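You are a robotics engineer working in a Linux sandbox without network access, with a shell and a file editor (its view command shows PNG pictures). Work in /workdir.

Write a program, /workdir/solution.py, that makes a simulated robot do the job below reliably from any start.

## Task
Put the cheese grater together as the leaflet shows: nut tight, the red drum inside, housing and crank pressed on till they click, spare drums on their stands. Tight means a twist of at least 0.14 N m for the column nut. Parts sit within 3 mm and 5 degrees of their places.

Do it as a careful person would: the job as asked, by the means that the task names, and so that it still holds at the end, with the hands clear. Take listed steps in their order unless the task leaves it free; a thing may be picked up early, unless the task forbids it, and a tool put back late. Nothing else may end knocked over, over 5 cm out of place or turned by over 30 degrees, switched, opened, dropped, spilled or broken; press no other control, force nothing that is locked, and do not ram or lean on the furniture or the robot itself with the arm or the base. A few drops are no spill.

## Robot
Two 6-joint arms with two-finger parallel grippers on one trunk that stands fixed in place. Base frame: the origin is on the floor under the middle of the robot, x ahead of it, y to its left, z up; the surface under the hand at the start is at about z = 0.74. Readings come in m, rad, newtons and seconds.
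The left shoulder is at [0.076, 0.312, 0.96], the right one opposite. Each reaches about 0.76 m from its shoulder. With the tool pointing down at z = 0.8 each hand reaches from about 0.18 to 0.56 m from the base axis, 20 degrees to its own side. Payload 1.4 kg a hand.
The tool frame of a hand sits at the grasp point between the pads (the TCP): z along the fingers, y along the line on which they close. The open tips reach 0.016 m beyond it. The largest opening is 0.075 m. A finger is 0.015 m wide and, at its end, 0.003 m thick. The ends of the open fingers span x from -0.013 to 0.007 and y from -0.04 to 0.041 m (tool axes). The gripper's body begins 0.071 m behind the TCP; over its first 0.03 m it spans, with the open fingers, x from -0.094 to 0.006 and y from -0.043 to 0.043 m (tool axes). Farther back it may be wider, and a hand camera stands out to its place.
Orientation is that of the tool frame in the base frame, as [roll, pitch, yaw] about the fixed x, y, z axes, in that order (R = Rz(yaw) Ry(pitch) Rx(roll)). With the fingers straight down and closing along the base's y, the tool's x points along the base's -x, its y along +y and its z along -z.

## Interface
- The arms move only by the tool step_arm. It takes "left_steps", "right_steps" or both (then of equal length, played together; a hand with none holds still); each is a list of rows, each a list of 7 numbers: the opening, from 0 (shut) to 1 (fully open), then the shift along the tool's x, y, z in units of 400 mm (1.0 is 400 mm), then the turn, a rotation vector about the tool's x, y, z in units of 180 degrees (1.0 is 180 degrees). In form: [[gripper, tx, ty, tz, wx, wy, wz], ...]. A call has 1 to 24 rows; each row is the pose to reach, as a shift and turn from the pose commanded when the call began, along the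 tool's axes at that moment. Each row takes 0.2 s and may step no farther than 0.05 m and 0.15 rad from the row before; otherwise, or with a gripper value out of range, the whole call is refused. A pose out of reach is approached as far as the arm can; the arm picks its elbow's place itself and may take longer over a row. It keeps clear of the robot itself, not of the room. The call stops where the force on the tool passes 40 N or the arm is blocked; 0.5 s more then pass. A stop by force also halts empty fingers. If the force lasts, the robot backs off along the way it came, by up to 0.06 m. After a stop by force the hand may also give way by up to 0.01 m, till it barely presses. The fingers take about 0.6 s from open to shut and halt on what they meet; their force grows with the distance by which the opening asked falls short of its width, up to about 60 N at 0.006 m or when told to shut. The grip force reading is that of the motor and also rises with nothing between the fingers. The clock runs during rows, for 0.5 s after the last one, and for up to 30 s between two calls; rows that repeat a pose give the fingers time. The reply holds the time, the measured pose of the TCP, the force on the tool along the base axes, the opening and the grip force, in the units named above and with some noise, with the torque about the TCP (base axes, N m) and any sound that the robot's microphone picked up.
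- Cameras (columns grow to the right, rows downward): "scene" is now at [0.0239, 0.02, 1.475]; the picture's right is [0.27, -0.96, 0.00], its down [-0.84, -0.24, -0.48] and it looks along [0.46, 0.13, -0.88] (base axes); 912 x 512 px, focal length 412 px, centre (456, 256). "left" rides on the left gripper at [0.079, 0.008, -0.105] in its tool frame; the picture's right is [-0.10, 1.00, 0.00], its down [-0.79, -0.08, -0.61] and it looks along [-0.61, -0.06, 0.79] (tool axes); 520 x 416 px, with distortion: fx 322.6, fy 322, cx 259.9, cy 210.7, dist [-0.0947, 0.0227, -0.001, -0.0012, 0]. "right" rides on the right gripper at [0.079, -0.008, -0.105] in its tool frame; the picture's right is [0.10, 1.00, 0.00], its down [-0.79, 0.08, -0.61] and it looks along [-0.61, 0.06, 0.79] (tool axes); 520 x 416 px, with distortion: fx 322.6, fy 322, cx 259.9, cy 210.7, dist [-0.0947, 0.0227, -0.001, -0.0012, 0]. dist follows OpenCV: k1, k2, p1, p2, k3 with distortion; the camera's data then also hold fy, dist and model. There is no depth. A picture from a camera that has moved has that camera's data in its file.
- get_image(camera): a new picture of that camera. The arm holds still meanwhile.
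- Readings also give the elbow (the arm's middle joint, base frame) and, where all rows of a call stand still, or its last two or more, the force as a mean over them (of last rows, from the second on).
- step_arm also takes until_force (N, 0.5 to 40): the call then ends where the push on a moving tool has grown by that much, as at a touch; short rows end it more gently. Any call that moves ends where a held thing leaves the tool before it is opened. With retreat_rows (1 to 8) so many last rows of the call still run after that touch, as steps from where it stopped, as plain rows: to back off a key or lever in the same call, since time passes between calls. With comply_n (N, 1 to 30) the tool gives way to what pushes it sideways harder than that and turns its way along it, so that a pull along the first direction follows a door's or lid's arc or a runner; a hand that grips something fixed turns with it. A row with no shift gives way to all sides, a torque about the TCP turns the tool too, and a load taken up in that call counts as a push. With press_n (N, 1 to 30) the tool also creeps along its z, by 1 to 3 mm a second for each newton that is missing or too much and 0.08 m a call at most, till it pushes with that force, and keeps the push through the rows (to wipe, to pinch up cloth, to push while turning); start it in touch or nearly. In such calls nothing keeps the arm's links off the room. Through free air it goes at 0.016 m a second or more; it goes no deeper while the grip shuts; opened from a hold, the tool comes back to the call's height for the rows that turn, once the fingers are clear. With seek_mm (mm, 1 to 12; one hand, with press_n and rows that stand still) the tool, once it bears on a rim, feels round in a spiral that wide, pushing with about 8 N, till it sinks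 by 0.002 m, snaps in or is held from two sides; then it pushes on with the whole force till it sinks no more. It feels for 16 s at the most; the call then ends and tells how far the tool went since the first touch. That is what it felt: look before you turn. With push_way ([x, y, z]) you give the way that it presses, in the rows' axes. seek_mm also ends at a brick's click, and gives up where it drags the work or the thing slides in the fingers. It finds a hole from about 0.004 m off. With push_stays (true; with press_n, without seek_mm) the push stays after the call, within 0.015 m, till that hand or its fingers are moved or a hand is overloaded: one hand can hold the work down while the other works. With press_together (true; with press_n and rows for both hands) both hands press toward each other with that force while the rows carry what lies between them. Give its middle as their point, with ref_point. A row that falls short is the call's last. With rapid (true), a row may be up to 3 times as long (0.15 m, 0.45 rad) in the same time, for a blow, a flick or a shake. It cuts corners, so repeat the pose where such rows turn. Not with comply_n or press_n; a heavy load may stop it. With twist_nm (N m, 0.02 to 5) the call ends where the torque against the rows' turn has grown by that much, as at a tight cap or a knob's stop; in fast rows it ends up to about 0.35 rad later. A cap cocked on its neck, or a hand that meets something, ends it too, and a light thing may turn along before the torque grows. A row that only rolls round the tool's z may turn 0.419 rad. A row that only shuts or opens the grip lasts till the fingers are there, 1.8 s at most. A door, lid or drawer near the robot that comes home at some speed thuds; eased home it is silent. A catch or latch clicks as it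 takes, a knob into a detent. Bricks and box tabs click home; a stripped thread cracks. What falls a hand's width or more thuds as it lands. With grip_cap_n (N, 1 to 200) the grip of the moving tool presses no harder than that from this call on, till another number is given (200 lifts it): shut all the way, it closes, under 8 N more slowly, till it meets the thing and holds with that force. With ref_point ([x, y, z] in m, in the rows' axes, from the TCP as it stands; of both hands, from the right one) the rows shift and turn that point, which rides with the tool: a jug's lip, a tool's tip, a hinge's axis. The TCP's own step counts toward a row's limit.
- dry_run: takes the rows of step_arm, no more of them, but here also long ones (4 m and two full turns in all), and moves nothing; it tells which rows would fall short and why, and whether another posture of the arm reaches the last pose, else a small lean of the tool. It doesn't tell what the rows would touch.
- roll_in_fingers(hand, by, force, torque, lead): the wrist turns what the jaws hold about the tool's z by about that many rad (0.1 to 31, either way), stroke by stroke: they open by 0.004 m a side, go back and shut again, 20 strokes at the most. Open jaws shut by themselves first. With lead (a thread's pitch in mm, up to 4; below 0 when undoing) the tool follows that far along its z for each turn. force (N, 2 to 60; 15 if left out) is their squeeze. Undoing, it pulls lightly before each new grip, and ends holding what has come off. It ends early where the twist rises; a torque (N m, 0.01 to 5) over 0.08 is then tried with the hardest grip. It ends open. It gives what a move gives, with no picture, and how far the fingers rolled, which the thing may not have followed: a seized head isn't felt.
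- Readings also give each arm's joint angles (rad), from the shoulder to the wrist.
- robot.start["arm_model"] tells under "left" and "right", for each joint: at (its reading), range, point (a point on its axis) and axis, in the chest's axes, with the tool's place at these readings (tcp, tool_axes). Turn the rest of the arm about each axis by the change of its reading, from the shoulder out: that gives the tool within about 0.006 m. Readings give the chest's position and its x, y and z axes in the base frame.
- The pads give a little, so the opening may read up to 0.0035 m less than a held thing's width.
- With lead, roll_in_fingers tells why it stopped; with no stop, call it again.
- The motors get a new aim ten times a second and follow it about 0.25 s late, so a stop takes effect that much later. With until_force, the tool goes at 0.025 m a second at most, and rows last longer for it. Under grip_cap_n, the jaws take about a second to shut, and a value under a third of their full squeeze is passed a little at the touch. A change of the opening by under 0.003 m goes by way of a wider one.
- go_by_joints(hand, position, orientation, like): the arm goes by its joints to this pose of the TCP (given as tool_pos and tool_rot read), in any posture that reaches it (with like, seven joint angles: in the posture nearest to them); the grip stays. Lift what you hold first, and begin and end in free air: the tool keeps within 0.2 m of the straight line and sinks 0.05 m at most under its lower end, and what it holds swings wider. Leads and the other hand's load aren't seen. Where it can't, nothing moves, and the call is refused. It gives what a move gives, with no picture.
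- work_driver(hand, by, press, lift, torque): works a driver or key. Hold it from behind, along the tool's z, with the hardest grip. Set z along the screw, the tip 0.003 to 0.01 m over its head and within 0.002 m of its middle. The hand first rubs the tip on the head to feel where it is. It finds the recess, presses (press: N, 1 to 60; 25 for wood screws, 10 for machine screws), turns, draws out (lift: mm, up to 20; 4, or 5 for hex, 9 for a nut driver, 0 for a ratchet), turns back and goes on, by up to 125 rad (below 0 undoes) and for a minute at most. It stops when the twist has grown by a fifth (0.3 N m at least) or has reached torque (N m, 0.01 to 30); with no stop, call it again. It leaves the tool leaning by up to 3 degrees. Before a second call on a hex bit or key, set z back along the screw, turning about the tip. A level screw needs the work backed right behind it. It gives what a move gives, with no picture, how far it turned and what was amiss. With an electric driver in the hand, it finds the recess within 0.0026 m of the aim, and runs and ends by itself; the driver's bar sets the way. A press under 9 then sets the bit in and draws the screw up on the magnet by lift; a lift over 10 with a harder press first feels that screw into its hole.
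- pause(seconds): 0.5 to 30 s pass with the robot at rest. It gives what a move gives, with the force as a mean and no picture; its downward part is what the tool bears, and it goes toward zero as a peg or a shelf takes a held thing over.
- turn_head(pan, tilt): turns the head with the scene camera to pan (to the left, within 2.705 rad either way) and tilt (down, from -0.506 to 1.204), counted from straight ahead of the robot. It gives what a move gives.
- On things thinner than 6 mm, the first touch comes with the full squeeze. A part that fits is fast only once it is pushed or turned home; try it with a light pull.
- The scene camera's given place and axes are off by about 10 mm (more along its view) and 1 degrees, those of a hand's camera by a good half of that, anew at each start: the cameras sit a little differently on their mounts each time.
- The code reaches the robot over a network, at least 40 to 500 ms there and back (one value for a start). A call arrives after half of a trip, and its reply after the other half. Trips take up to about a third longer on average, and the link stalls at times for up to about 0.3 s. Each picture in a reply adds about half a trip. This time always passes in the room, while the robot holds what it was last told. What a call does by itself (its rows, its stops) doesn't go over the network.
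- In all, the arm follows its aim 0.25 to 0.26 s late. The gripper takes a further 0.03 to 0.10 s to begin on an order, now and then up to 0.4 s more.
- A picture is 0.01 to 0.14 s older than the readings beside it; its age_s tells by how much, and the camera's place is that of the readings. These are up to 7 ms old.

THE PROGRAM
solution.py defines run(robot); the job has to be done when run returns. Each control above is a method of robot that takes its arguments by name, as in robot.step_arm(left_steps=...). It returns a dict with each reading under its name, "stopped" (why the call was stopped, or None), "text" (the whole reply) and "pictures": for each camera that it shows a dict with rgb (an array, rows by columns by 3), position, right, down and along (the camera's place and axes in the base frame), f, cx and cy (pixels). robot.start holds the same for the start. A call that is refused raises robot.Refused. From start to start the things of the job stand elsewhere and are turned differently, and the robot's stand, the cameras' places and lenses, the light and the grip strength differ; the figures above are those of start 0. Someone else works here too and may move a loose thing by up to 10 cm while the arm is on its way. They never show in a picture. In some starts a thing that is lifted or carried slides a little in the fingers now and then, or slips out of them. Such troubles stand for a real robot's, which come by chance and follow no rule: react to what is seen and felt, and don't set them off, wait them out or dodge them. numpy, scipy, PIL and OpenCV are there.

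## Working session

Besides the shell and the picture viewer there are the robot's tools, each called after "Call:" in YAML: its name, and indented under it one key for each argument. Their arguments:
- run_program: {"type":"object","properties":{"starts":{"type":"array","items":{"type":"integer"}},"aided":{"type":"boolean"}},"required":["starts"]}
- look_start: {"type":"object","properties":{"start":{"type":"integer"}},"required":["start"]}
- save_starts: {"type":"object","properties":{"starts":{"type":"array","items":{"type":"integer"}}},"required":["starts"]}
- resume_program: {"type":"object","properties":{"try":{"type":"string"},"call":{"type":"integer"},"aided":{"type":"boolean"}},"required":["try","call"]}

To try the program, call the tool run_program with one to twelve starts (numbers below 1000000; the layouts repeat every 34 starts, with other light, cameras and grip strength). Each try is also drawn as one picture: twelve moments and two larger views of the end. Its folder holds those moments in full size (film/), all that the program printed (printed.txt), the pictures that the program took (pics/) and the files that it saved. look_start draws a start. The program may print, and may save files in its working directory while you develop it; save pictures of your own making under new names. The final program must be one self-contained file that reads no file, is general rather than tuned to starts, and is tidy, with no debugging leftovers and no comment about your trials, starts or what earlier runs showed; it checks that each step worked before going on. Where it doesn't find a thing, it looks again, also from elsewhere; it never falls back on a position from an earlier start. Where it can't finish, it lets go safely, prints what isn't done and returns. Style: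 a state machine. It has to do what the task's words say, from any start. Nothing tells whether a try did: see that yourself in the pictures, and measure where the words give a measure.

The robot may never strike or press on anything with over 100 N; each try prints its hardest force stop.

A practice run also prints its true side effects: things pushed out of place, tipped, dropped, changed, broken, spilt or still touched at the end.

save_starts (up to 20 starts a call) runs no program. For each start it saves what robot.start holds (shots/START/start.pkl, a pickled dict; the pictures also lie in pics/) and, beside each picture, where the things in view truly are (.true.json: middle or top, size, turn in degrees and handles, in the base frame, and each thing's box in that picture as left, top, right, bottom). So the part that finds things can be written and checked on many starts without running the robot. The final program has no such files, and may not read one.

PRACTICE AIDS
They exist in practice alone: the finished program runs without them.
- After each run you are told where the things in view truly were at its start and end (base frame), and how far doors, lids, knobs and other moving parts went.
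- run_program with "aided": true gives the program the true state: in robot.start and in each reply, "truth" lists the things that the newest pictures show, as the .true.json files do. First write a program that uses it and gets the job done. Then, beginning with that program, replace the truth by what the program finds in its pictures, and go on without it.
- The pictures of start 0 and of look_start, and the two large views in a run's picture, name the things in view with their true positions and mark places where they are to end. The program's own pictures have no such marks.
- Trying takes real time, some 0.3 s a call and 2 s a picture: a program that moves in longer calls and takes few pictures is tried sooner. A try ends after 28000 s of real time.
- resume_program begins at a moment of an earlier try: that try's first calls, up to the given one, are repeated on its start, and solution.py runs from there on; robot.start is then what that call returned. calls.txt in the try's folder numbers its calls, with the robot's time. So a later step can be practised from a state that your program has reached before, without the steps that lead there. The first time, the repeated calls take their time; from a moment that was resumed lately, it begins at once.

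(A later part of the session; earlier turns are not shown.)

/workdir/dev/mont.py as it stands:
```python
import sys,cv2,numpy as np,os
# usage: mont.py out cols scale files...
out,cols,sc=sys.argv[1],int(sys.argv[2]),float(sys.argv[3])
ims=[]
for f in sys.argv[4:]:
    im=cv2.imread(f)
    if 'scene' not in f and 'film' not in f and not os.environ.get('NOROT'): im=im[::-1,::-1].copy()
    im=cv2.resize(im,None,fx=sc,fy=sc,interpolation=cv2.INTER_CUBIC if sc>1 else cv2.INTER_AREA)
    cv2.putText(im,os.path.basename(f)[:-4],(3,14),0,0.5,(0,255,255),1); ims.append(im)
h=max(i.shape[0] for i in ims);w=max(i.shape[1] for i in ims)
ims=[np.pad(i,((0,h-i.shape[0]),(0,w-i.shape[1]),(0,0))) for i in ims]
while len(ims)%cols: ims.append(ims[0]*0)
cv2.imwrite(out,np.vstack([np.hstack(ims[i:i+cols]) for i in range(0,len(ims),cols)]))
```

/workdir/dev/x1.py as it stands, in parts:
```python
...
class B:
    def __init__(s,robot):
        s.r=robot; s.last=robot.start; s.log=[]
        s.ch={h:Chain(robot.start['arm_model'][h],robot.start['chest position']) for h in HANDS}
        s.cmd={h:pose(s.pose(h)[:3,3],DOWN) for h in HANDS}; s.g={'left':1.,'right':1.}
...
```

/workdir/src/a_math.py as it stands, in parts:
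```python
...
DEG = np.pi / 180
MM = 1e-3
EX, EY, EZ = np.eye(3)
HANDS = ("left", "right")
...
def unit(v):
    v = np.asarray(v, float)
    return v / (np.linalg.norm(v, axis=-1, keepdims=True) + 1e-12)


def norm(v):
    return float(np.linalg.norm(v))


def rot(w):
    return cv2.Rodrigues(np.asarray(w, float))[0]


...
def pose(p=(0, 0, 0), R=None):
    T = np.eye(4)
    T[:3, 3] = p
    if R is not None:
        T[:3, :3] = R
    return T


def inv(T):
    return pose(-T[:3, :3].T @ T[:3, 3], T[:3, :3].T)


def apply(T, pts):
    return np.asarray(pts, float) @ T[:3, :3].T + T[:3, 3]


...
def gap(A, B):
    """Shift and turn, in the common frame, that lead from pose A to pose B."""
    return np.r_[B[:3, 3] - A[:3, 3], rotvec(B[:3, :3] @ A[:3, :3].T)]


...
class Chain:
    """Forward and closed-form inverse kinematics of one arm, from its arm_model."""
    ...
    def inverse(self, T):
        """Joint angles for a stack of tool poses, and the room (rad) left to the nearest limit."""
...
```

View /workdir/v/a.png

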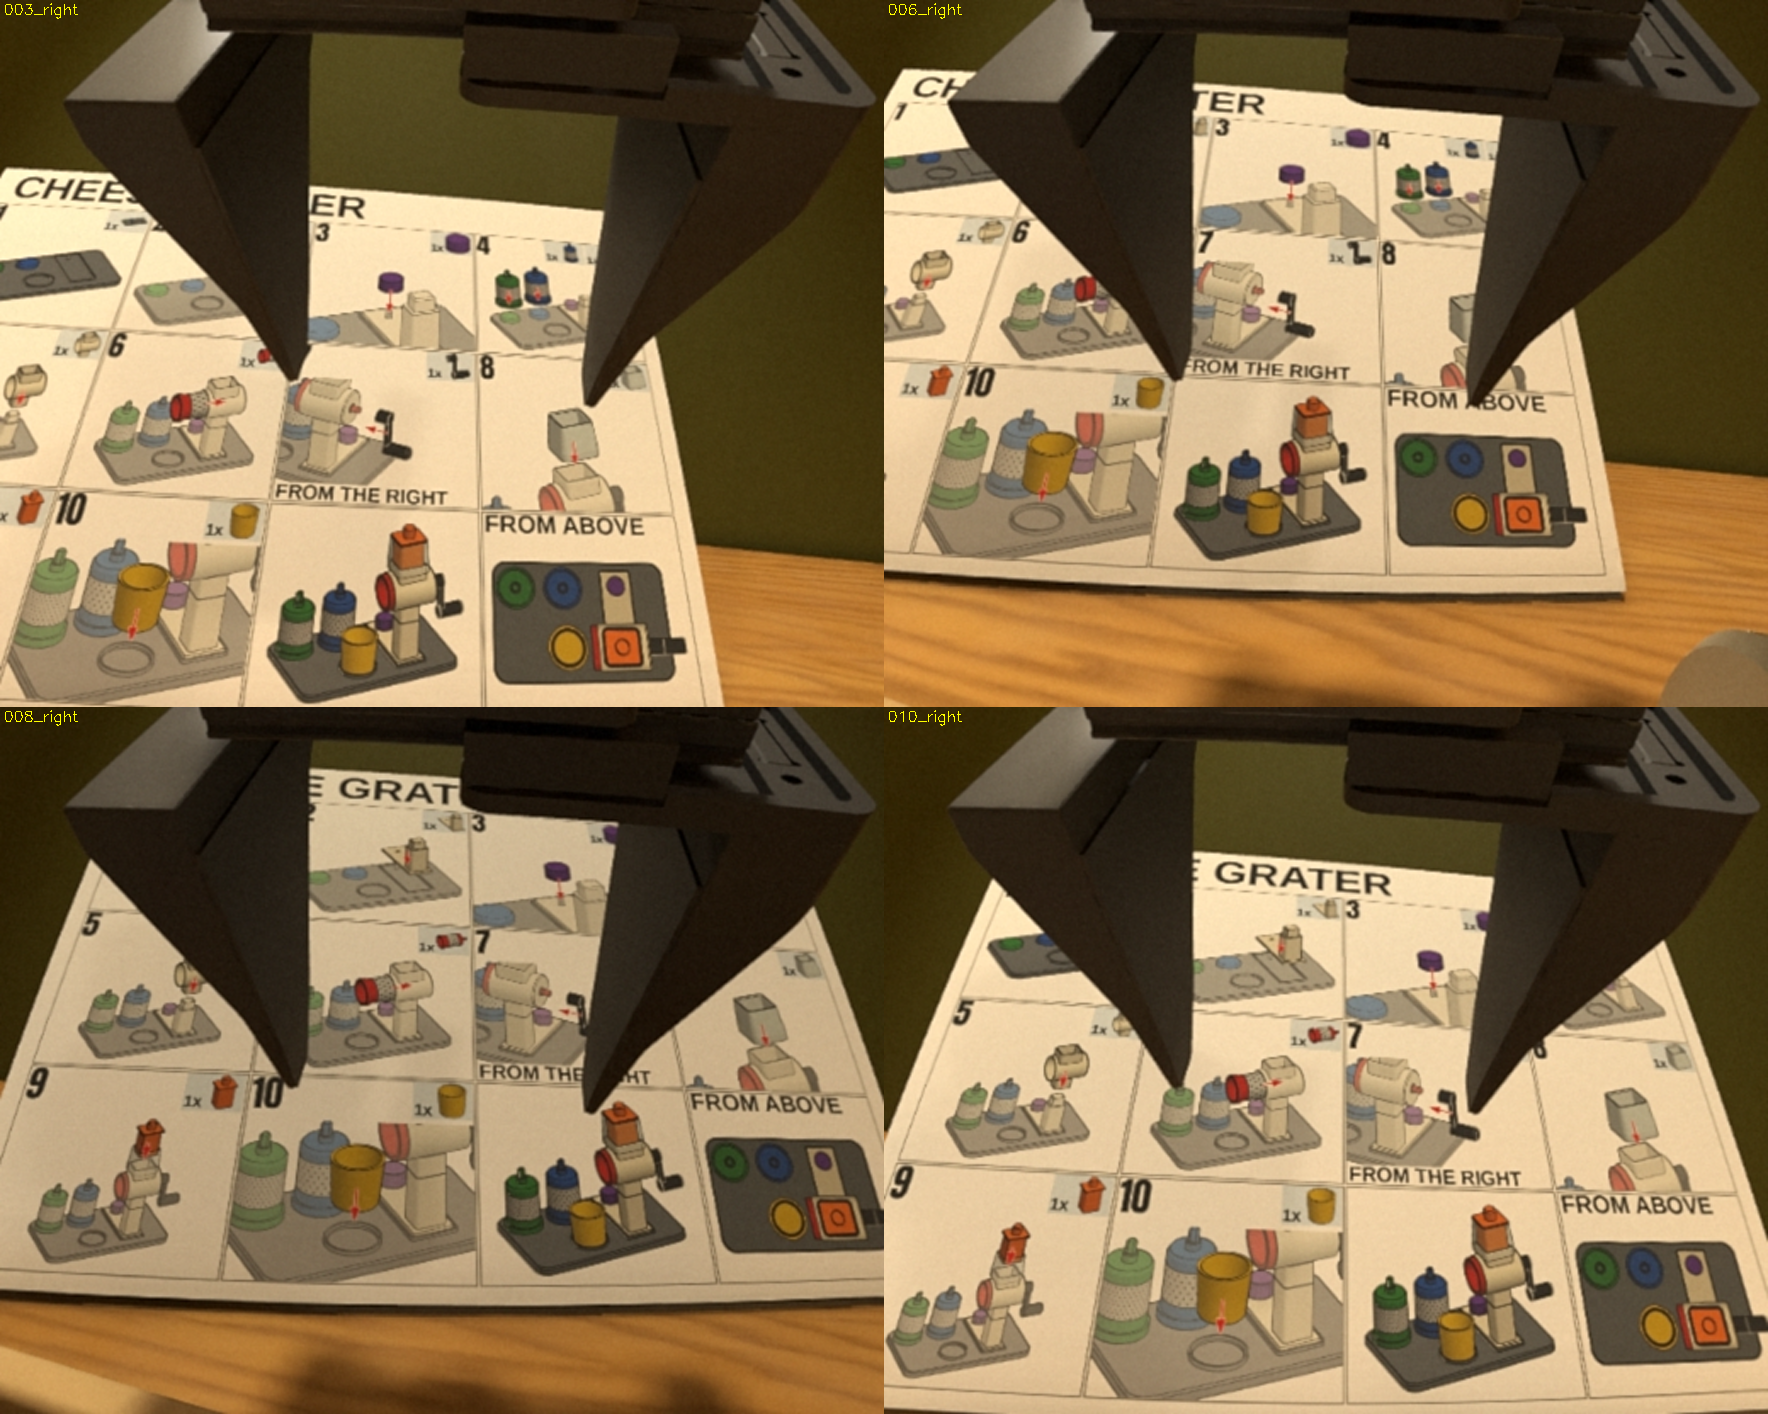

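View /workdir/v/b.png

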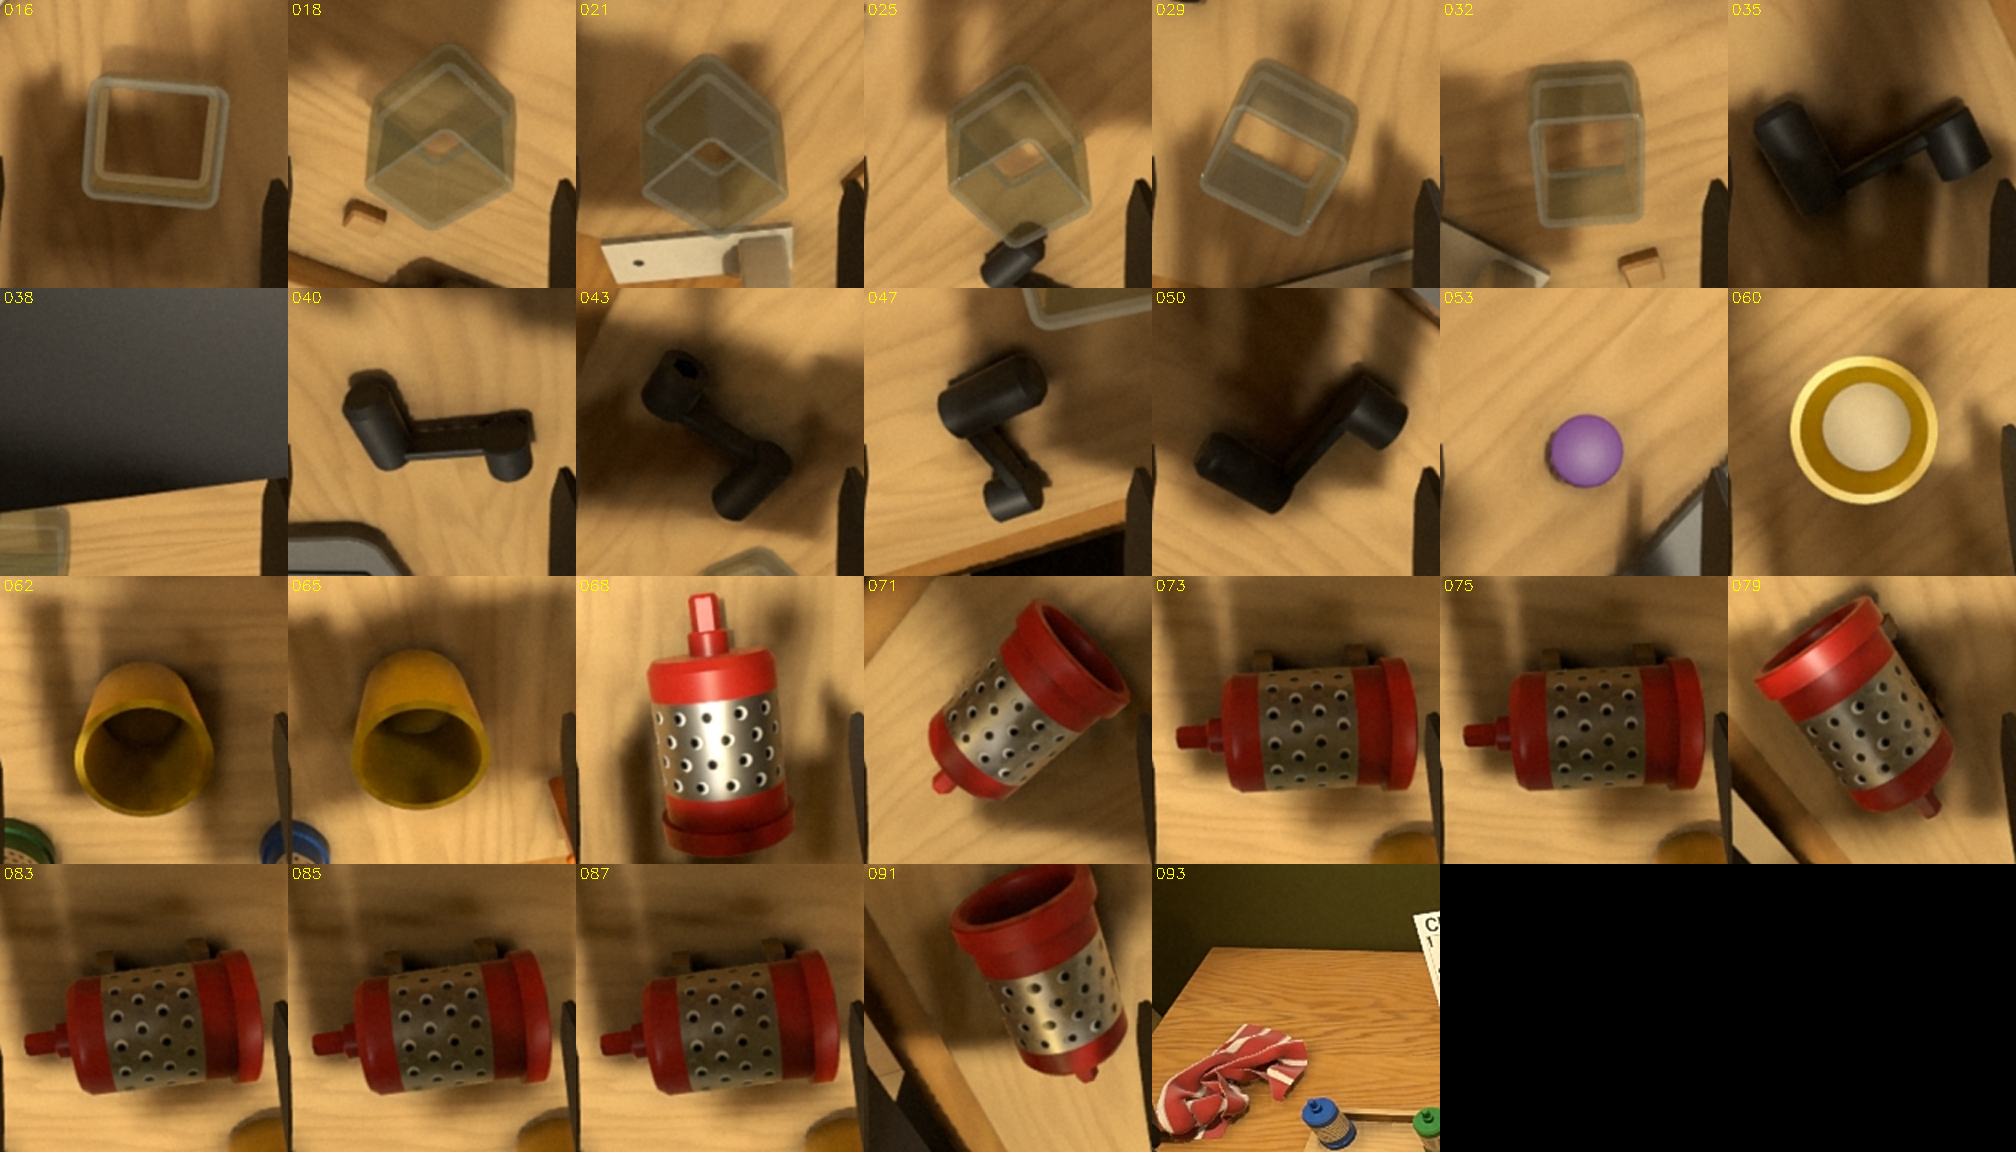

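```bash
cd /workdir; cat > dev/t2.py <<'E'
exec(open('src/a_math.py').read())
import pickle
np.set_printoptions(precision=1,suppress=True,linewidth=200)
d0=pickle.load(open(f'shots/4/start.pkl','rb'))
ch={h:Chain(d0['arm_model'][h],[0,0,0.96]) for h in HANDS}
for run in ['005','006']:
  L=pickle.load(open(f'runs/{run}_start4/log.pkl','rb'))
  E=[]
  for e in L:
    if e[0]=='move':
        h=e[1];d=e[3];T=pose(d[h+'_tool_pos'],Rotation.from_euler('xyz',d[h+'_tool_rot']).as_matrix())
        g=gap(e[2],T); dq=(ch[h].inverse(T)[0]-ch[h].inverse(e[2])[0])[0]
        if norm(g[:3])>0.012: print(h,g[:3]*1e3,g[3:]/DEG,d[h+'_joint angles'],np.round(ch[h].inverse(e[2])[0]*100),e[2][:3,3]*100,[l for l in d['text'].split('\n') if not l.startswith(('left_','right_','chest','head','clock'))])
        else: E.append(np.r_[g[:3]*1e3,g[3:]/DEG,dq/DEG])
  E=np.array(E); print(E.mean(0),E.std(0),sep='\n')
E
python3 dev/t2.py; F=($(ls runs/005*/pics/*.png | tail -n +4)); NOROT=1 python3 dev/mont.py v/b.png 3 1.2 ${F[@]:2:6}
```

```text
[-0.5  1.  -1.8  0.2  0.2  0.2  0.1  0.2  0.2 -0.2  0.2 -0. ]
[1.2 1.2 4.  0.6 0.5 0.4 0.2 0.7 0.5 0.4 0.5 0.4]
right [ -1.7  -0.4 -13.9] [-0.5  1.3  0.1] [0.735, 1.047, 0.0, 0.805, 0.517, 1.963, 0.37] [[ 74. 103.  80.  52. 197.  37.]] [56.5  9.  90. ] ["right joints allow a turn about the tool's z of: [1.571, -2.443]"]
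left [-2.  40.3  0.4] [ -5.4   6.9 -40.9] [-0.159, -0.166, 0.0, 2.395, 0.922, 1.58, -0.101] [[ -0. -31. 248.  90. 170.  77.]] [22.  29.1 87.8] ["left hand out of reach, approached as far as the arm can: row 1 (row 1: the arm would meet the robot's body; short by 0.007 m and 0.105 rad)", "left joints allow a turn about the tool's z of: [1.92, 0.0]"]
left [-0.9 10.6 -8.2] [-5.8 -1.2  0.6] [0.01, -0.161, 0.0, 2.405, 0.925, 1.691, -2.047] [[  14.  -13.  237.   98.  178. -192.]] [28.2 34.6 88.8] ['left hand out of reach, approached as far as the arm can: row 1 (row 1: joint 6 at its end (1 is at the shoulder); short by 0.006 m and 0.122 rad)', "left joints allow a turn about the tool's z of: [0.0, -4.363]"]
left [-43.5  46.7  -5.7] [  0.2   4.5 -94.3] [-0.14, -0.194, 0.0, 2.428, 0.908, 1.597, -0.166] [[-12. -25. 244.  92. 161. 150.]] [25.7 28.6 88.1] ["left hand out of reach, approached as far as the arm can: row 1 (row 1: the arm would meet the robot's body; short by 0.005 m and 0.14 rad)", "left joints allow a turn about the tool's z of: [1.92, 0.0]"]
left [-72.3  21.8  -9.2] [   2.3   -6.1 -130.9] [-0.14, -0.195, 0.0, 2.428, 0.908, 1.597, -0.164] [[-31. -14. 236.  98. 147. 195.]] [28.5 31.1 88.5] ["left hand out of reach, approached as far as the arm can: row 1 (row 1: the arm would meet the robot's body; short by 0.007 m and 0.14 rad)", "left joints allow a turn about the tool's z of: [1.92, 0.0]"]
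left [-264.1 -144.3   -1.1] [   9.4   -3.5 -118.1] [-0.14, -0.195, 0.0, 2.428, 0.908, 1.597, -0.164] [[-55.  78. 119. 118. 142. 149.]] [47.7 47.7 87.6] ["left hand out of reach, approached as far as the arm can: row 1 (row 1: the arm would meet the robot's body; short by 0.036 m and 0.035 rad)", "left joints allow a turn about the tool's z of: [1.92, 0.0]"]
left [-176.2 -150.1   -0.2] [  9.3   4.6 -65.3] [-0.194, -0.237, 0.0, 2.421, 0.997, 1.555, -2.047] [[ -53.   66.  131.  111.  138. -123.]] [42.9 52.5 88.3] ["left joints allow a turn about the tool's z of: [0.0, -4.363]"]
left [-59.2 -22.1  -6.3] [  5.1   3.2 -79. ] [-0.674, -0.419, 0.0, 2.241, 1.25, 1.639, -2.056] [[-68.   9. 177. 128. 157. -68.]] [24.6 48.7 97. ] ['left hand out of reach, approached as far as the arm can: row 5 (row 5: joint 6 at its end (1 is at the shoulder); short by 0.036 m and 0.122 rad)', "left joints allow a turn about the tool's z of: [0.0, -4.363]"]
[-0.7  0.3 -0.6  0.   0.2  0.2  0.1  0.1  0.1 -0.1  0.1 -0.1]
[1.6 1.3 3.4 0.5 0.5 0.4 0.2 0.6 0.5 0.3 0.5 0.3]
```

View /workdir/v/b.png

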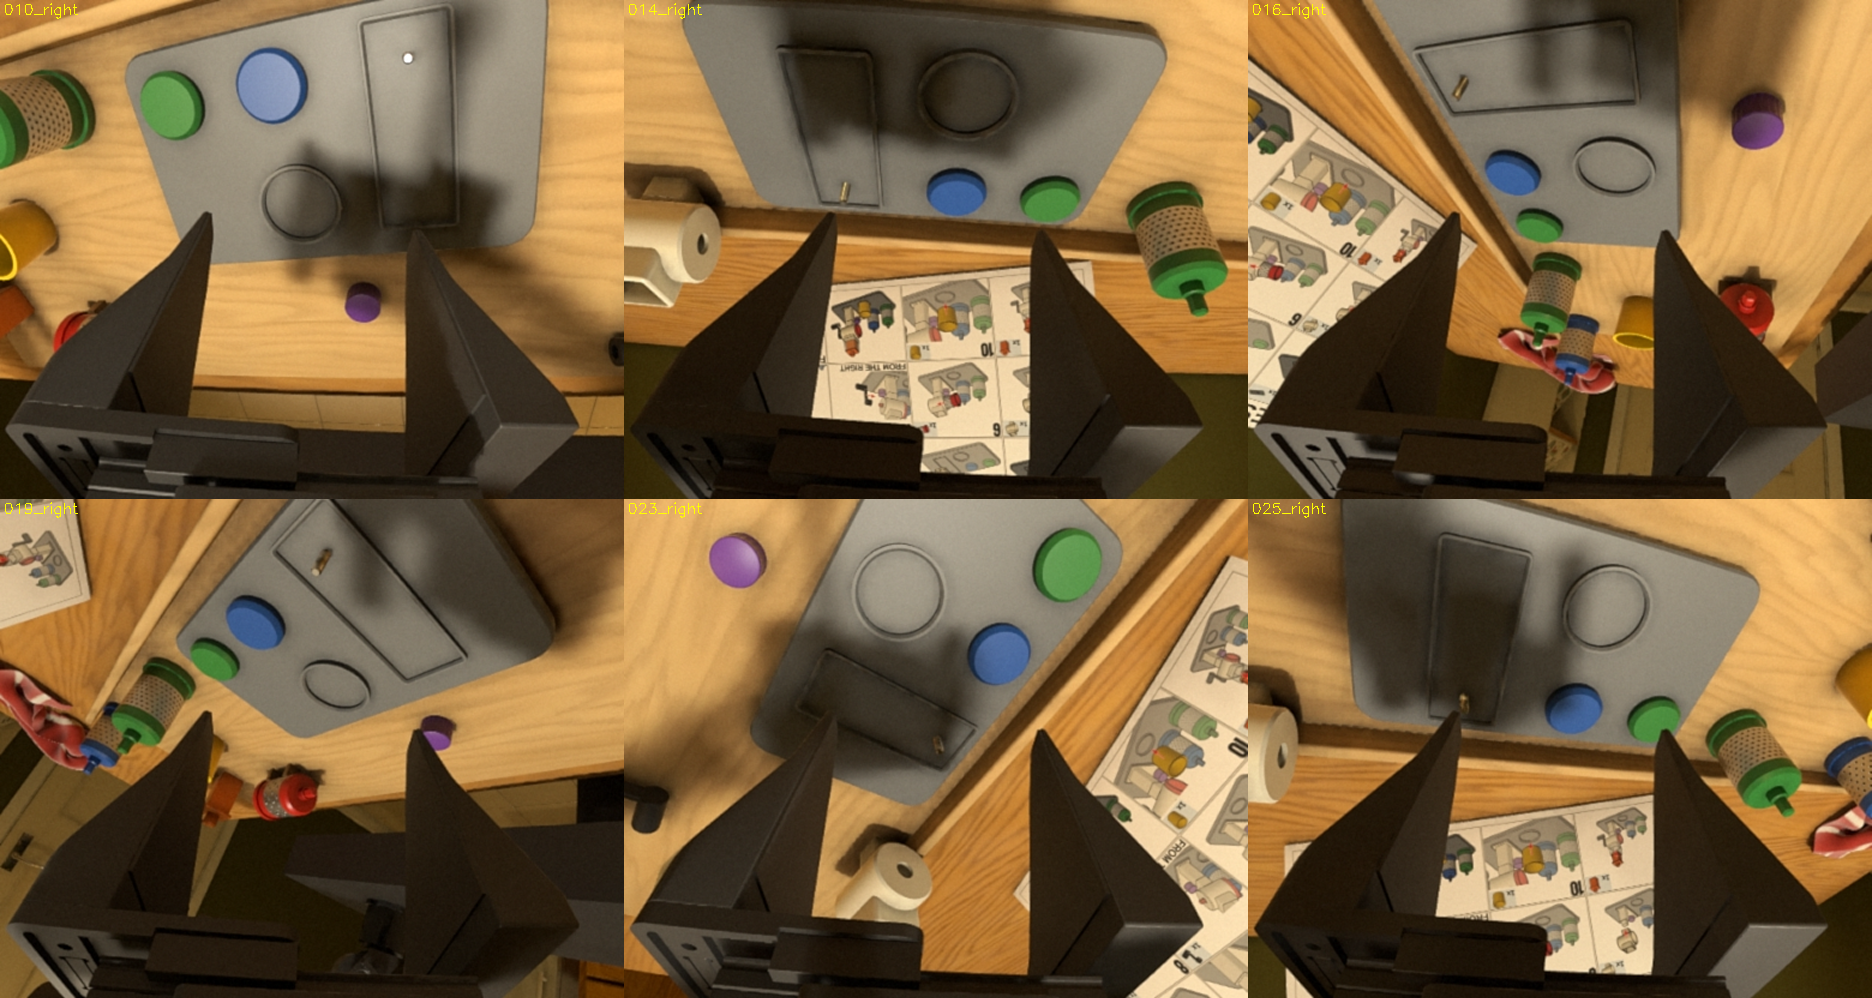

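```bash
cd /workdir; cat > src/b_shape.py <<'E'


# ----------------------------------------------------------------------------
# Meshes and the edges that they show
# ----------------------------------------------------------------------------

def lathe(profile, at=(0, 0, 0), R=None, sides=32):
    """Rings of a turned surface; profile rows are (radius, height) in mm, solid on their left."""
    a = (np.arange(sides) + 0.5) * 2 * np.pi / sides
    rings = [np.column_stack([r * np.cos(a), r * np.sin(a), np.full(sides, z)]) for r, z in profile]
    return apply(pose(at, R), np.array(rings)) * MM, "sharp" if sides <= 8 else "round"


def loft(profile, at=(0, 0, 0), R=None):
    """Rings of a surface with rounded corners; rows are (half x, half y, corner radius, height)."""
    a = np.concatenate([(k + np.linspace(0, 1, 5)) * np.pi / 2 for k in range(4)])
    sx, sy = np.repeat([1, -1, -1, 1], 5), np.repeat([1, 1, -1, -1], 5)
    rings = [np.column_stack([sx * (hx - r) + r * np.cos(a), sy * (hy - r) + r * np.sin(a), np.full(20, z)])
             for hx, hy, r, z in profile]
    return apply(pose(at, R), np.array(rings)) * MM, "boxy"


def block(hx, hy, r, z0, z1, at=(0, 0, 0), R=None):
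    return loft([(0, 0, 0, z0), (hx, hy, r, z0), (hx, hy, r, z1), (0, 0, 0, z1)], at, R)


class Mesh:
    """Triangles of a thing, and points along every edge of it that can show in a picture."""

    def __init__(self, surfaces, spacing=1.5 * MM, clear=False):
        self.clear, self.spacing = clear, spacing
        vertices, triangles, edges = [], [], []
        for rings, kind in surfaces:
            n_rings, n = rings.shape[:2]
            index = sum(map(len, vertices)) + np.arange(n_rings * n).reshape(n_rings, n)
            vertices.append(rings.reshape(-1, 3))
            after, index_after = np.roll(rings, -1, 1), np.roll(index, -1, 1)
            normal = unit(np.cross(after[1:] - rings[:-1], rings[1:] - after[:-1]) / MM ** 2)
            triangles.append(np.stack([index[:-1], index_after[:-1], index_after[1:]], -1).reshape(-1, 3))
            triangles.append(np.stack([index[:-1], index_after[1:], index[1:]], -1).reshape(-1, 3))
            closed = np.allclose(rings[0], rings[-1])
            for i in range(n_rings - 1):
                for k in range(n):
                    here = normal[i, k]
                    if i or closed:
                        below = normal[i - 1, k]
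                        edges.append((index[i, k], index_after[i, k], here, below, here, below))
                    flanks = (np.zeros(3), np.zeros(3))
                    if kind == "sharp":
                        flanks = (here, normal[i, k - 1])
                    elif kind == "boxy" and k % 5 == 2 and norm(rings[i, k + 2] - rings[i, k - 2]) < 8 * MM:
                        flanks = (normal[i, k + 2], normal[i, k - 3])
                    if here @ normal[i, k - 1] < 0.9999:
                        edges.append((index[i, k], index[i + 1, k], here, normal[i, k - 1], *flanks))
        self.vertices = v = np.vstack(vertices)
        t = np.vstack(triangles)
        self.triangles = t[np.linalg.norm(np.cross(v[t[:, 1]] - v[t[:, 0]], v[t[:, 2]] - v[t[:, 0]]), axis=1) > 1e-8]
        self.middle = (v.min(0) + v.max(0)) / 2
        self.radius = np.linalg.norm(v - self.middle, axis=1).max()
        a, b = np.array([e[:2] for e in edges]).T
        length = np.linalg.norm(v[b] - v[a], axis=1)
        run = np.cumsum(length)
        along = np.arange(spacing / 2, run[-1], spacing)
        e = np.searchsorted(run, along)
        self.ends, self.share = (a[e], b[e]), (1 - (run[e] - along) / length[e])[:, None]
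        self.points = v[a[e]] + (v[b[e]] - v[a[e]]) * self.share
        self.tangents = unit(v[b[e]] - v[a[e]])
        self.flanks = np.array([edge[2:] for edge in edges], np.float32)[e]
        self.rank = (np.arange(len(e)) * 0.6180339887) % 1

    def outline(self, eye, spacing):
        """Edge points that face an eye (own axes), and which of them lie on a silhouette."""
        i = np.flatnonzero(self.rank < self.spacing / spacing)
        facing = np.einsum("nkj,nj->nk", self.flanks[i], unit(eye - self.points[i]))
        rim = facing[:, 0] * facing[:, 1] < 0
        crease = (facing[:, 2] != 0) if self.clear else (facing[:, 2:].min(1) > 0.05)
        keep = rim | crease
        return i[keep], rim[keep]

    def hides(self, T, pts, slack=0.8 * MM):
        """Which points (camera axes) lie behind this mesh, placed at T in the camera's axes."""
        hidden = np.zeros(len(pts), bool)
        middle, rays = apply(T, self.middle), unit(pts)
        far = np.linalg.norm(pts, axis=1)
        near = np.flatnonzero((middle @ middle - (rays @ middle) ** 2 < self.radius ** 2)
                              & (far > norm(middle) - self.radius))
        if self.clear or not len(near):
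            return hidden
        a, b, c = apply(T, self.vertices)[self.triangles.T]
        bc = np.cross(b, c)
        det = (a * bc).sum(1)
        front = det < -1e-12
        a, b, c, det = a[front], b[front], c[front], det[front, None]
        probe = (pts[near] - slack * rays[near]).T.astype(np.float32)
        u, v, w = ((m / det).astype(np.float32) @ probe for m in (bc[front], np.cross(c, a), np.cross(a, b)))
        hidden[near] = ((u >= 0) & (v >= 0) & (w >= 0) & (u + v + w > 1)).any(0)
        return hidden
E
cat > dev/geo.py <<'E'
# parametric models for measuring
YX=rot(EY*np.pi/2)   # local z -> +x
P0={
'base':dict(hx=130,hy=80,r=15,h=12,gx=-99,gy=48,bx=-28,by=48,sr=22,sh=7,sc=1.5,cx=-21,cy=-34,ci=26,co=28.5,ch=3,rx=52,ry=8,rhx=23,rhy=62,rw=2.5,rh=3,tx=52,ty=47,tr=3,th=32),
'column':dict(hx=22,hy=61,h=5,hy0=39,hr=3.7,py=-42,px=17,pw=17,ph=66,pr=3,tx=12,ty=12,th=86,tc=1.5),
'housing':dict(R=30.5,Ri=27,L=37,zc=52,wall=4,hr=7,hx=25,hy=22,hw=3,h0=0,top=98,hc=4,sx=16,sy=16,s0=0),
'drum':dict(R=29,fh=8,r=26,b0=22,b1=58,e=70,c=3,e2=73,nr=7,nh=83,sr=5.5,top=99,ri=23),
'chute':dict(hx=29,hy=26,r=5,top=55,w=2.5,l0=8,l1=11,lw=6),
'pusher':dict(hx=21,hy=18,r=3,h=62,fx=25.5,fy=22.5,fr=4,fh=66,kr=9,top=83,kc=1.5),
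'cup':dict(r0=24,r1=28.5,top=52,w=3,fl=3),
'nut':dict(r=14,top=18,c=1),
'crank':dict(hr=11,hh=22,a0=16,a1=23,aw=7,L=55,kr=11,k0=20,top=56,sr=5.5,kc=2),
'board':dict(hx=430,hy=165,h=12,ry=158,rw=7,rh=38,rx=430,kx=297,ky=70,kh=8,kz=20),
}
def surf(n,p):
    class O: pass
    o=O(); o.__dict__.update(p); p=o
    if n=='base':
        st=lambda x,y: lathe([(p.sr+.3,p.h),(p.sr,p.h),(p.sr,p.h+p.sh-p.sc),(p.sr-p.sc,p.h+p.sh),(0,p.h+p.sh)],(x,y,0))
        a,b,w=p.rhx,p.rhy,p.rw
        return [block(p.hx,p.hy,p.r,0,p.h),st(p.gx,p.gy),st(p.bx,p.by),
          lathe([(p.ci,p.h),(p.co,p.h),(p.co,p.h+p.ch),(p.ci,p.h+p.ch),(p.ci,p.h)],(p.cx,p.cy,0)),
          loft([(a,b,1,p.h),(a+w,b+w,3,p.h),(a+w,b+w,3,p.h+p.rh),(a,b,1,p.h+p.rh),(a,b,1,p.h)],(p.rx,p.ry,0)),
          lathe([(p.tr,p.h),(p.tr,p.th),(0,p.th)],(p.tx,p.ty,0),sides=12)]
    if n=='column':
        return [block(p.hx,p.hy,.3,0,p.h),lathe([(p.hr+.3,p.h),(p.hr,p.h),(p.hr,0)],(0,p.hy0,0),sides=16),
          loft([(p.px+.3,p.pw+.3,p.pr,p.h),(p.px,p.pw,p.pr,p.h),(p.px,p.pw,p.pr,p.ph),(p.tx,p.ty,2,p.ph),(p.tx,p.ty,2,p.th-p.tc),(p.tx-p.tc,p.ty-p.tc,1,p.th),(0,0,0,p.th)],(0,p.py,0))]
    if n=='housing':
        return [lathe([(p.Ri,-p.L),(p.R,-p.L),(p.R,p.L),(p.hr,p.L),(p.hr,p.L-p.wall),(p.Ri,p.L-p.wall),(p.Ri,-p.L)],(0,0,p.zc),YX),
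          loft([(p.hx,p.hy,p.hc,p.zc+20),(p.hx,p.hy,p.hc,p.top),(p.hx-p.hw,p.hy-p.hw,2,p.top),(p.hx-p.hw,p.hy-p.hw,2,p.zc+22)],(p.h0,0,0)),
          loft([(p.sx-3,p.sy-3,2,20),(p.sx-3,p.sy-3,2,0),(p.sx,p.sy,3,0),(p.sx,p.sy,3,p.zc-26)],(p.s0,0,0))]
    if n=='drum':
        return [lathe([(0,p.e),(p.ri,p.e),(p.ri,0),(p.R,0),(p.R,p.fh),(p.r,p.fh),(p.r,p.b0),(p.r,p.b1),(p.r,p.e),(p.r-p.c,p.e2),(p.nr,p.e2),(p.nr,p.nh),(p.sr,p.nh),(p.sr,p.top),(0,p.top)])]
    if n=='chute':
        return [loft([(p.hx-p.w,p.hy-p.w,3,0),(p.hx,p.hy,p.r,0),(p.hx,p.hy,p.r,p.top),(p.hx-p.w,p.hy-p.w,3,p.top),(p.hx-p.w,p.hy-p.w,3,0)])]
    if n=='pusher':
        return [loft([(0,0,0,0),(p.hx,p.hy,p.r,0),(p.hx,p.hy,p.r,p.h),(p.fx,p.fy,p.fr,p.h),(p.fx,p.fy,p.fr,p.fh),(0,0,0,p.fh)]),
          lathe([(p.kr+.3,p.fh),(p.kr,p.fh),(p.kr,p.top-p.kc),(p.kr-p.kc,p.top),(0,p.top)],sides=24)]
    if n=='cup':
        return [lathe([(0,0),(p.r0,0),(p.r1,p.top),(p.r1-p.w,p.top),(p.r0-p.w,p.fl),(0,p.fl)])]
    if n=='nut':
        return [lathe([(0,0),(p.r,0),(p.r,p.top-p.c),(p.r-p.c,p.top),(0,p.top)])]
    if n=='crank':
        return [lathe([(0,0),(p.hr,0),(p.hr,p.hh),(0,p.hh)],sides=24),block(p.L/2,p.aw,1,p.a0,p.a1,(p.L/2,0,0)),
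          lathe([(0,p.k0),(p.kr,p.k0),(p.kr,p.top-p.kc),(p.kr-p.kc,p.top),(0,p.top)],(p.L,0,0),sides=24)]
    if n=='board':
        return [block(p.hx,p.hy,1,-p.h,0),block(p.rx,p.rw,1,0,p.rh-p.h,(0,p.ry,0)),block(p.kh,p.kh,1,0,p.kz-p.h,(p.kx,p.ky,0))]
E
cat > src/c_view.py <<'E'


# ----------------------------------------------------------------------------
# Pictures
# ----------------------------------------------------------------------------

def sample(image, uv):
    uv = np.asarray(uv, np.float32)
    flat = uv if uv.ndim == 3 else uv[None]
    out = cv2.remap(image, flat[..., 0], flat[..., 1], cv2.INTER_LINEAR, borderMode=cv2.BORDER_REPLICATE)
    return out if uv.ndim == 3 else out[0]


class View:
    """A picture with its lens, and its brightness and colour on a log scale."""

    def __init__(self, picture):
        self.rgb = np.asarray(picture["rgb"])
        self.size = np.array(self.rgb.shape[1::-1])
        self.focal = np.array([picture["f"], picture.get("fy", picture["f"])], float)
        self.centre = np.array([picture["cx"], picture["cy"]], float) - 0.5
        self.dist = np.array(picture.get("dist", np.zeros(5)), float)
        axes = np.column_stack([picture["right"], picture["down"], picture["along"]])
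        self.told = pose(picture["position"], Rotation.from_matrix(axes).as_matrix())
        self.T = self.told
        r, g, b = np.log(self.rgb.astype(np.float32) + 16).transpose(2, 0, 1)
        self.tone = np.dstack([cv2.GaussianBlur(0.35 * r + 0.45 * g + 0.2 * b, (0, 0), 0.6),
                               cv2.GaussianBlur(r - g, (0, 0), 0.8), cv2.GaussianBlur((r + g) / 2 - b, (0, 0), 0.8)])
        weighted = self.tone * np.float32([1.0, 2.0, 1.5])
        self.du = cv2.Scharr(weighted, cv2.CV_32F, 1, 0, scale=1 / 32)
        self.dv = cv2.Scharr(weighted, cv2.CV_32F, 0, 1, scale=1 / 32)

    def project(self, pts):
        """Pixels of points given in the camera's axes."""
        pts = np.asarray(pts)
        xy = np.clip(pts[..., :2] / np.maximum(pts[..., 2:], 1e-3), -3, 3)
        x, y = xy[..., 0], xy[..., 1]
        k1, k2, p1, p2, k3 = self.dist
        rr = x * x + y * y
        gain = 1 + rr * (k1 + rr * (k2 + rr * k3))
        return np.stack([x * gain + 2 * p1 * x * y + p2 * (rr + 2 * x * x),
                         y * gain + 2 * p2 * x * y + p1 * (rr + 2 * y * y)], -1) * self.focal + self.centre

    def rays(self, uv):
        """Directions, in the camera's axes and with z = 1, in which pixels look."""
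        uv = np.asarray(uv, float)
        xy = (uv - self.centre) / self.focal
        one = np.ones(xy.shape[:-1] + (1,))
        for _ in range(5):
            xy = xy + (uv - self.project(np.concatenate([xy, one], -1))) / self.focal
        return np.concatenate([xy, one], -1)

    def pixel(self, pts):
        return self.project(apply(inv(self.T), pts))

    def on_plane(self, uv, z):
        d = self.rays(uv) @ self.T[:3, :3].T
        return self.T[:3, 3] + d * ((z - self.T[2, 3]) / d[..., 2:])

    def shows(self, uv, border=4):
        return ((uv > border) & (uv < self.size - 1 - border)).all(-1)

    def edges_across(self, uv, normal, reach, count=4):
        """Offsets (pixels) and strengths of the clearest edges along short lines across a contour."""
        steps = np.arange(-reach - 3, reach + 3.1, 0.5)
        line = uv[:, None] + steps[None, :, None] * normal[:, None]
        tangent = normal[:, None, ::-1] * [1, -1]
        slope = sum(sample(self.du, line + s * tangent) * normal[:, None, :1]
                    + sample(self.dv, line + s * tangent) * normal[:, None, 1:] for s in (-1.5, 0, 1.5)) / 3
        slope = np.linalg.norm(slope, axis=2)
        slope = (slope[:, :-2] + 2 * slope[:, 1:-1] + slope[:, 2:]) / 4
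        before, here, after = slope[:, 4:-6], slope[:, 5:-5], slope[:, 6:-4]
        sharp = here - 0.8 * np.minimum(slope[:, :-10], slope[:, 10:])
        sharp = np.where((here >= before) & (here > after), np.maximum(sharp, 0), 0)
        best = np.argsort(-sharp, axis=1)[:, :count]
        before, here, after, sharp = (np.take_along_axis(m, best, 1) for m in (before, here, after, sharp))
        fine = 0.25 * (after - before) / np.maximum(2 * here - before - after, 1e-9)
        return steps[6:-6][best] + np.clip(fine, -0.25, 0.25), sharp ** 2 / (sharp ** 2 + 0.025 ** 2)
E
cat > dev/sfm.py <<'E'
for f in ['src/a_math.py','src/b_shape.py','src/c_view.py','dev/geo.py']: exec(open(f).read())
import pickle,sys,os,time
np.set_printoptions(precision=2,suppress=True,linewidth=200)
MOUNT={'left':pose([0.079,0.0078,-0.104],rot([-0.497,-0.5477,1.6017])),'right':pose([0.079,-0.0078,-0.1045],rot([-0.5335,-0.4845,1.415]))}
def load():
    V=[]
    for run in ['005','006']:
        for e in pickle.load(open(f'runs/{run}_start4/log.pkl','rb')):
            if e[0]=='pic' and e[1]!='scene':
                v=View(e[3]); v.cam=e[1]; v.tag=e[2]; v.read=e[5]; v.cmd=e[6][e[1]]; v.run=run; V.append(v)
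    for h in HANDS:
        m=np.percentile([v.rgb[...,0].astype(np.int16)-v.rgb[...,2] for v in V if v.cam==h],85,axis=0)<32
        m=cv2.dilate(cv2.morphologyEx(m.astype(np.uint8),cv2.MORPH_OPEN,np.ones((3,3))),np.ones((9,9))); m[:150]=0
        for v in V:
            if v.cam==h: v.mask=m
    return V
def Z(x,y,z,a): return pose([x,y,z],rot(EZ*a*DEG))
OBJ={'base':('base',Z(.402,.112,.752,-90)),'board':('board',Z(.347,.112,.752,-90)),'column':('column',Z(.381,-.299,.752,125)),'housing':('housing',Z(.483,-.091,.752,88)),
 'green':('drum',Z(.46,.311,.752,0)),'blue':('drum',Z(.47,.49,.752,0)),'red':('drum',pose([.257,.332+.0495,.784],rot(EX*np.pi/2))),'chute':('chute',Z(.333,-.196,.752,164)),
 'pusher':('pusher',Z(.286,.485,.752,-80)),'cup':('cup',Z(.37,.398,.752,0)),'nut':('nut',Z(.278,.103,.752,0)),'crank':('crank',pose([.249-.0275,-.116+.028,.763],rot(EX*np.pi/2)))}
def build(P): return {n:Mesh(surf(n,p),spacing=(6 if n=='board' else 1.5)*MM,clear=n=='chute') for n,p in P.items()}
PLAT=Mesh([block(200,480,1,-30,0)],spacing=0.05); TPLAT=pose([0.01,0,0.88])
def contour(v,name,M,T,px=4):
    kind=OBJ[name][0]; m=M[kind]; C=inv(v.T); A=C@T[name]
    d=max(norm(apply(A,m.middle)),0.1)
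    i,rim=m.outline(inv(A)[:3,3],px*d/v.focal[0]*(3 if name=='board' else 1))
    p=apply(A,m.points[i]); uv=v.project(p); k=v.shows(uv)&(p[:,2]>0.02)
    i,p,uv,rim=i[k],p[k],uv[k],rim[k]
    k=v.mask[uv[:,1].astype(int),uv[:,0].astype(int)]==0
    i,p,uv,rim=i[k],p[k],uv[k],rim[k]
    if len(i)==0: return None
    hid=PLAT.hides(C@TPLAT,p)
    for o in T:
        if o=='board' and name!='board': continue
        hid|=M[OBJ[o][0]].hides(C@T[o],p)
    k=~hid; i,p,uv,rim=i[k],p[k],uv[k],rim[k]
    if len(i)<5: return None
    t=unit(v.project(p+1e-4*m.tangents[i]@A[:3,:3].T)-uv)
    return i,p,uv,t[:,::-1]*[1,-1],rim
def draw(v,M,T,sc=2,names=None):
    im=cv2.resize(v.rgb[...,::-1],None,fx=sc,fy=sc,interpolation=cv2.INTER_CUBIC)
    im=(255*(im/255.)**0.7).astype(np.uint8)
    for n in names or T:
        c=contour(v,n,M,T,2)
        if c is None: continue
        for u in c[2]: cv2.circle(im,tuple(np.round(((u+.5)*sc-.5)*16).astype(int)),12,(255,255,0),-1,cv2.LINE_AA,4)
    return im
def grid(ims,cols,out):
    ims=list(ims)
    while len(ims)%cols: ims.append(ims[0]*0)
    cv2.imwrite(out,np.vstack([np.hstack(ims[i:i+cols]) for i in range(0,len(ims),cols)]))
E
cat > dev/t3.py <<'E'
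exec(open('dev/sfm.py').read())
V=load(); M=build(P0); T={n:o[1] for n,o in OBJ.items()}
print({n:(len(m.points),len(m.triangles)) for n,m in M.items()})
t=time.time()
grid([draw(V[i],M,T,1) for i in (2,3,4,40,41,42)],3,'v/a.png'); print(time.time()-t)
E
python3 dev/t3.py
```

```text
{'base': (3870, 980), 'column': (2019, 364), 'housing': (5353, 624), 'drum': (4702, 832), 'chute': (2008, 160), 'pusher': (1716, 328), 'cup': (2577, 256), 'nut': (564, 192), 'crank': (1438, 320), 'board': (1549, 240)}
0.4450714588165283
```

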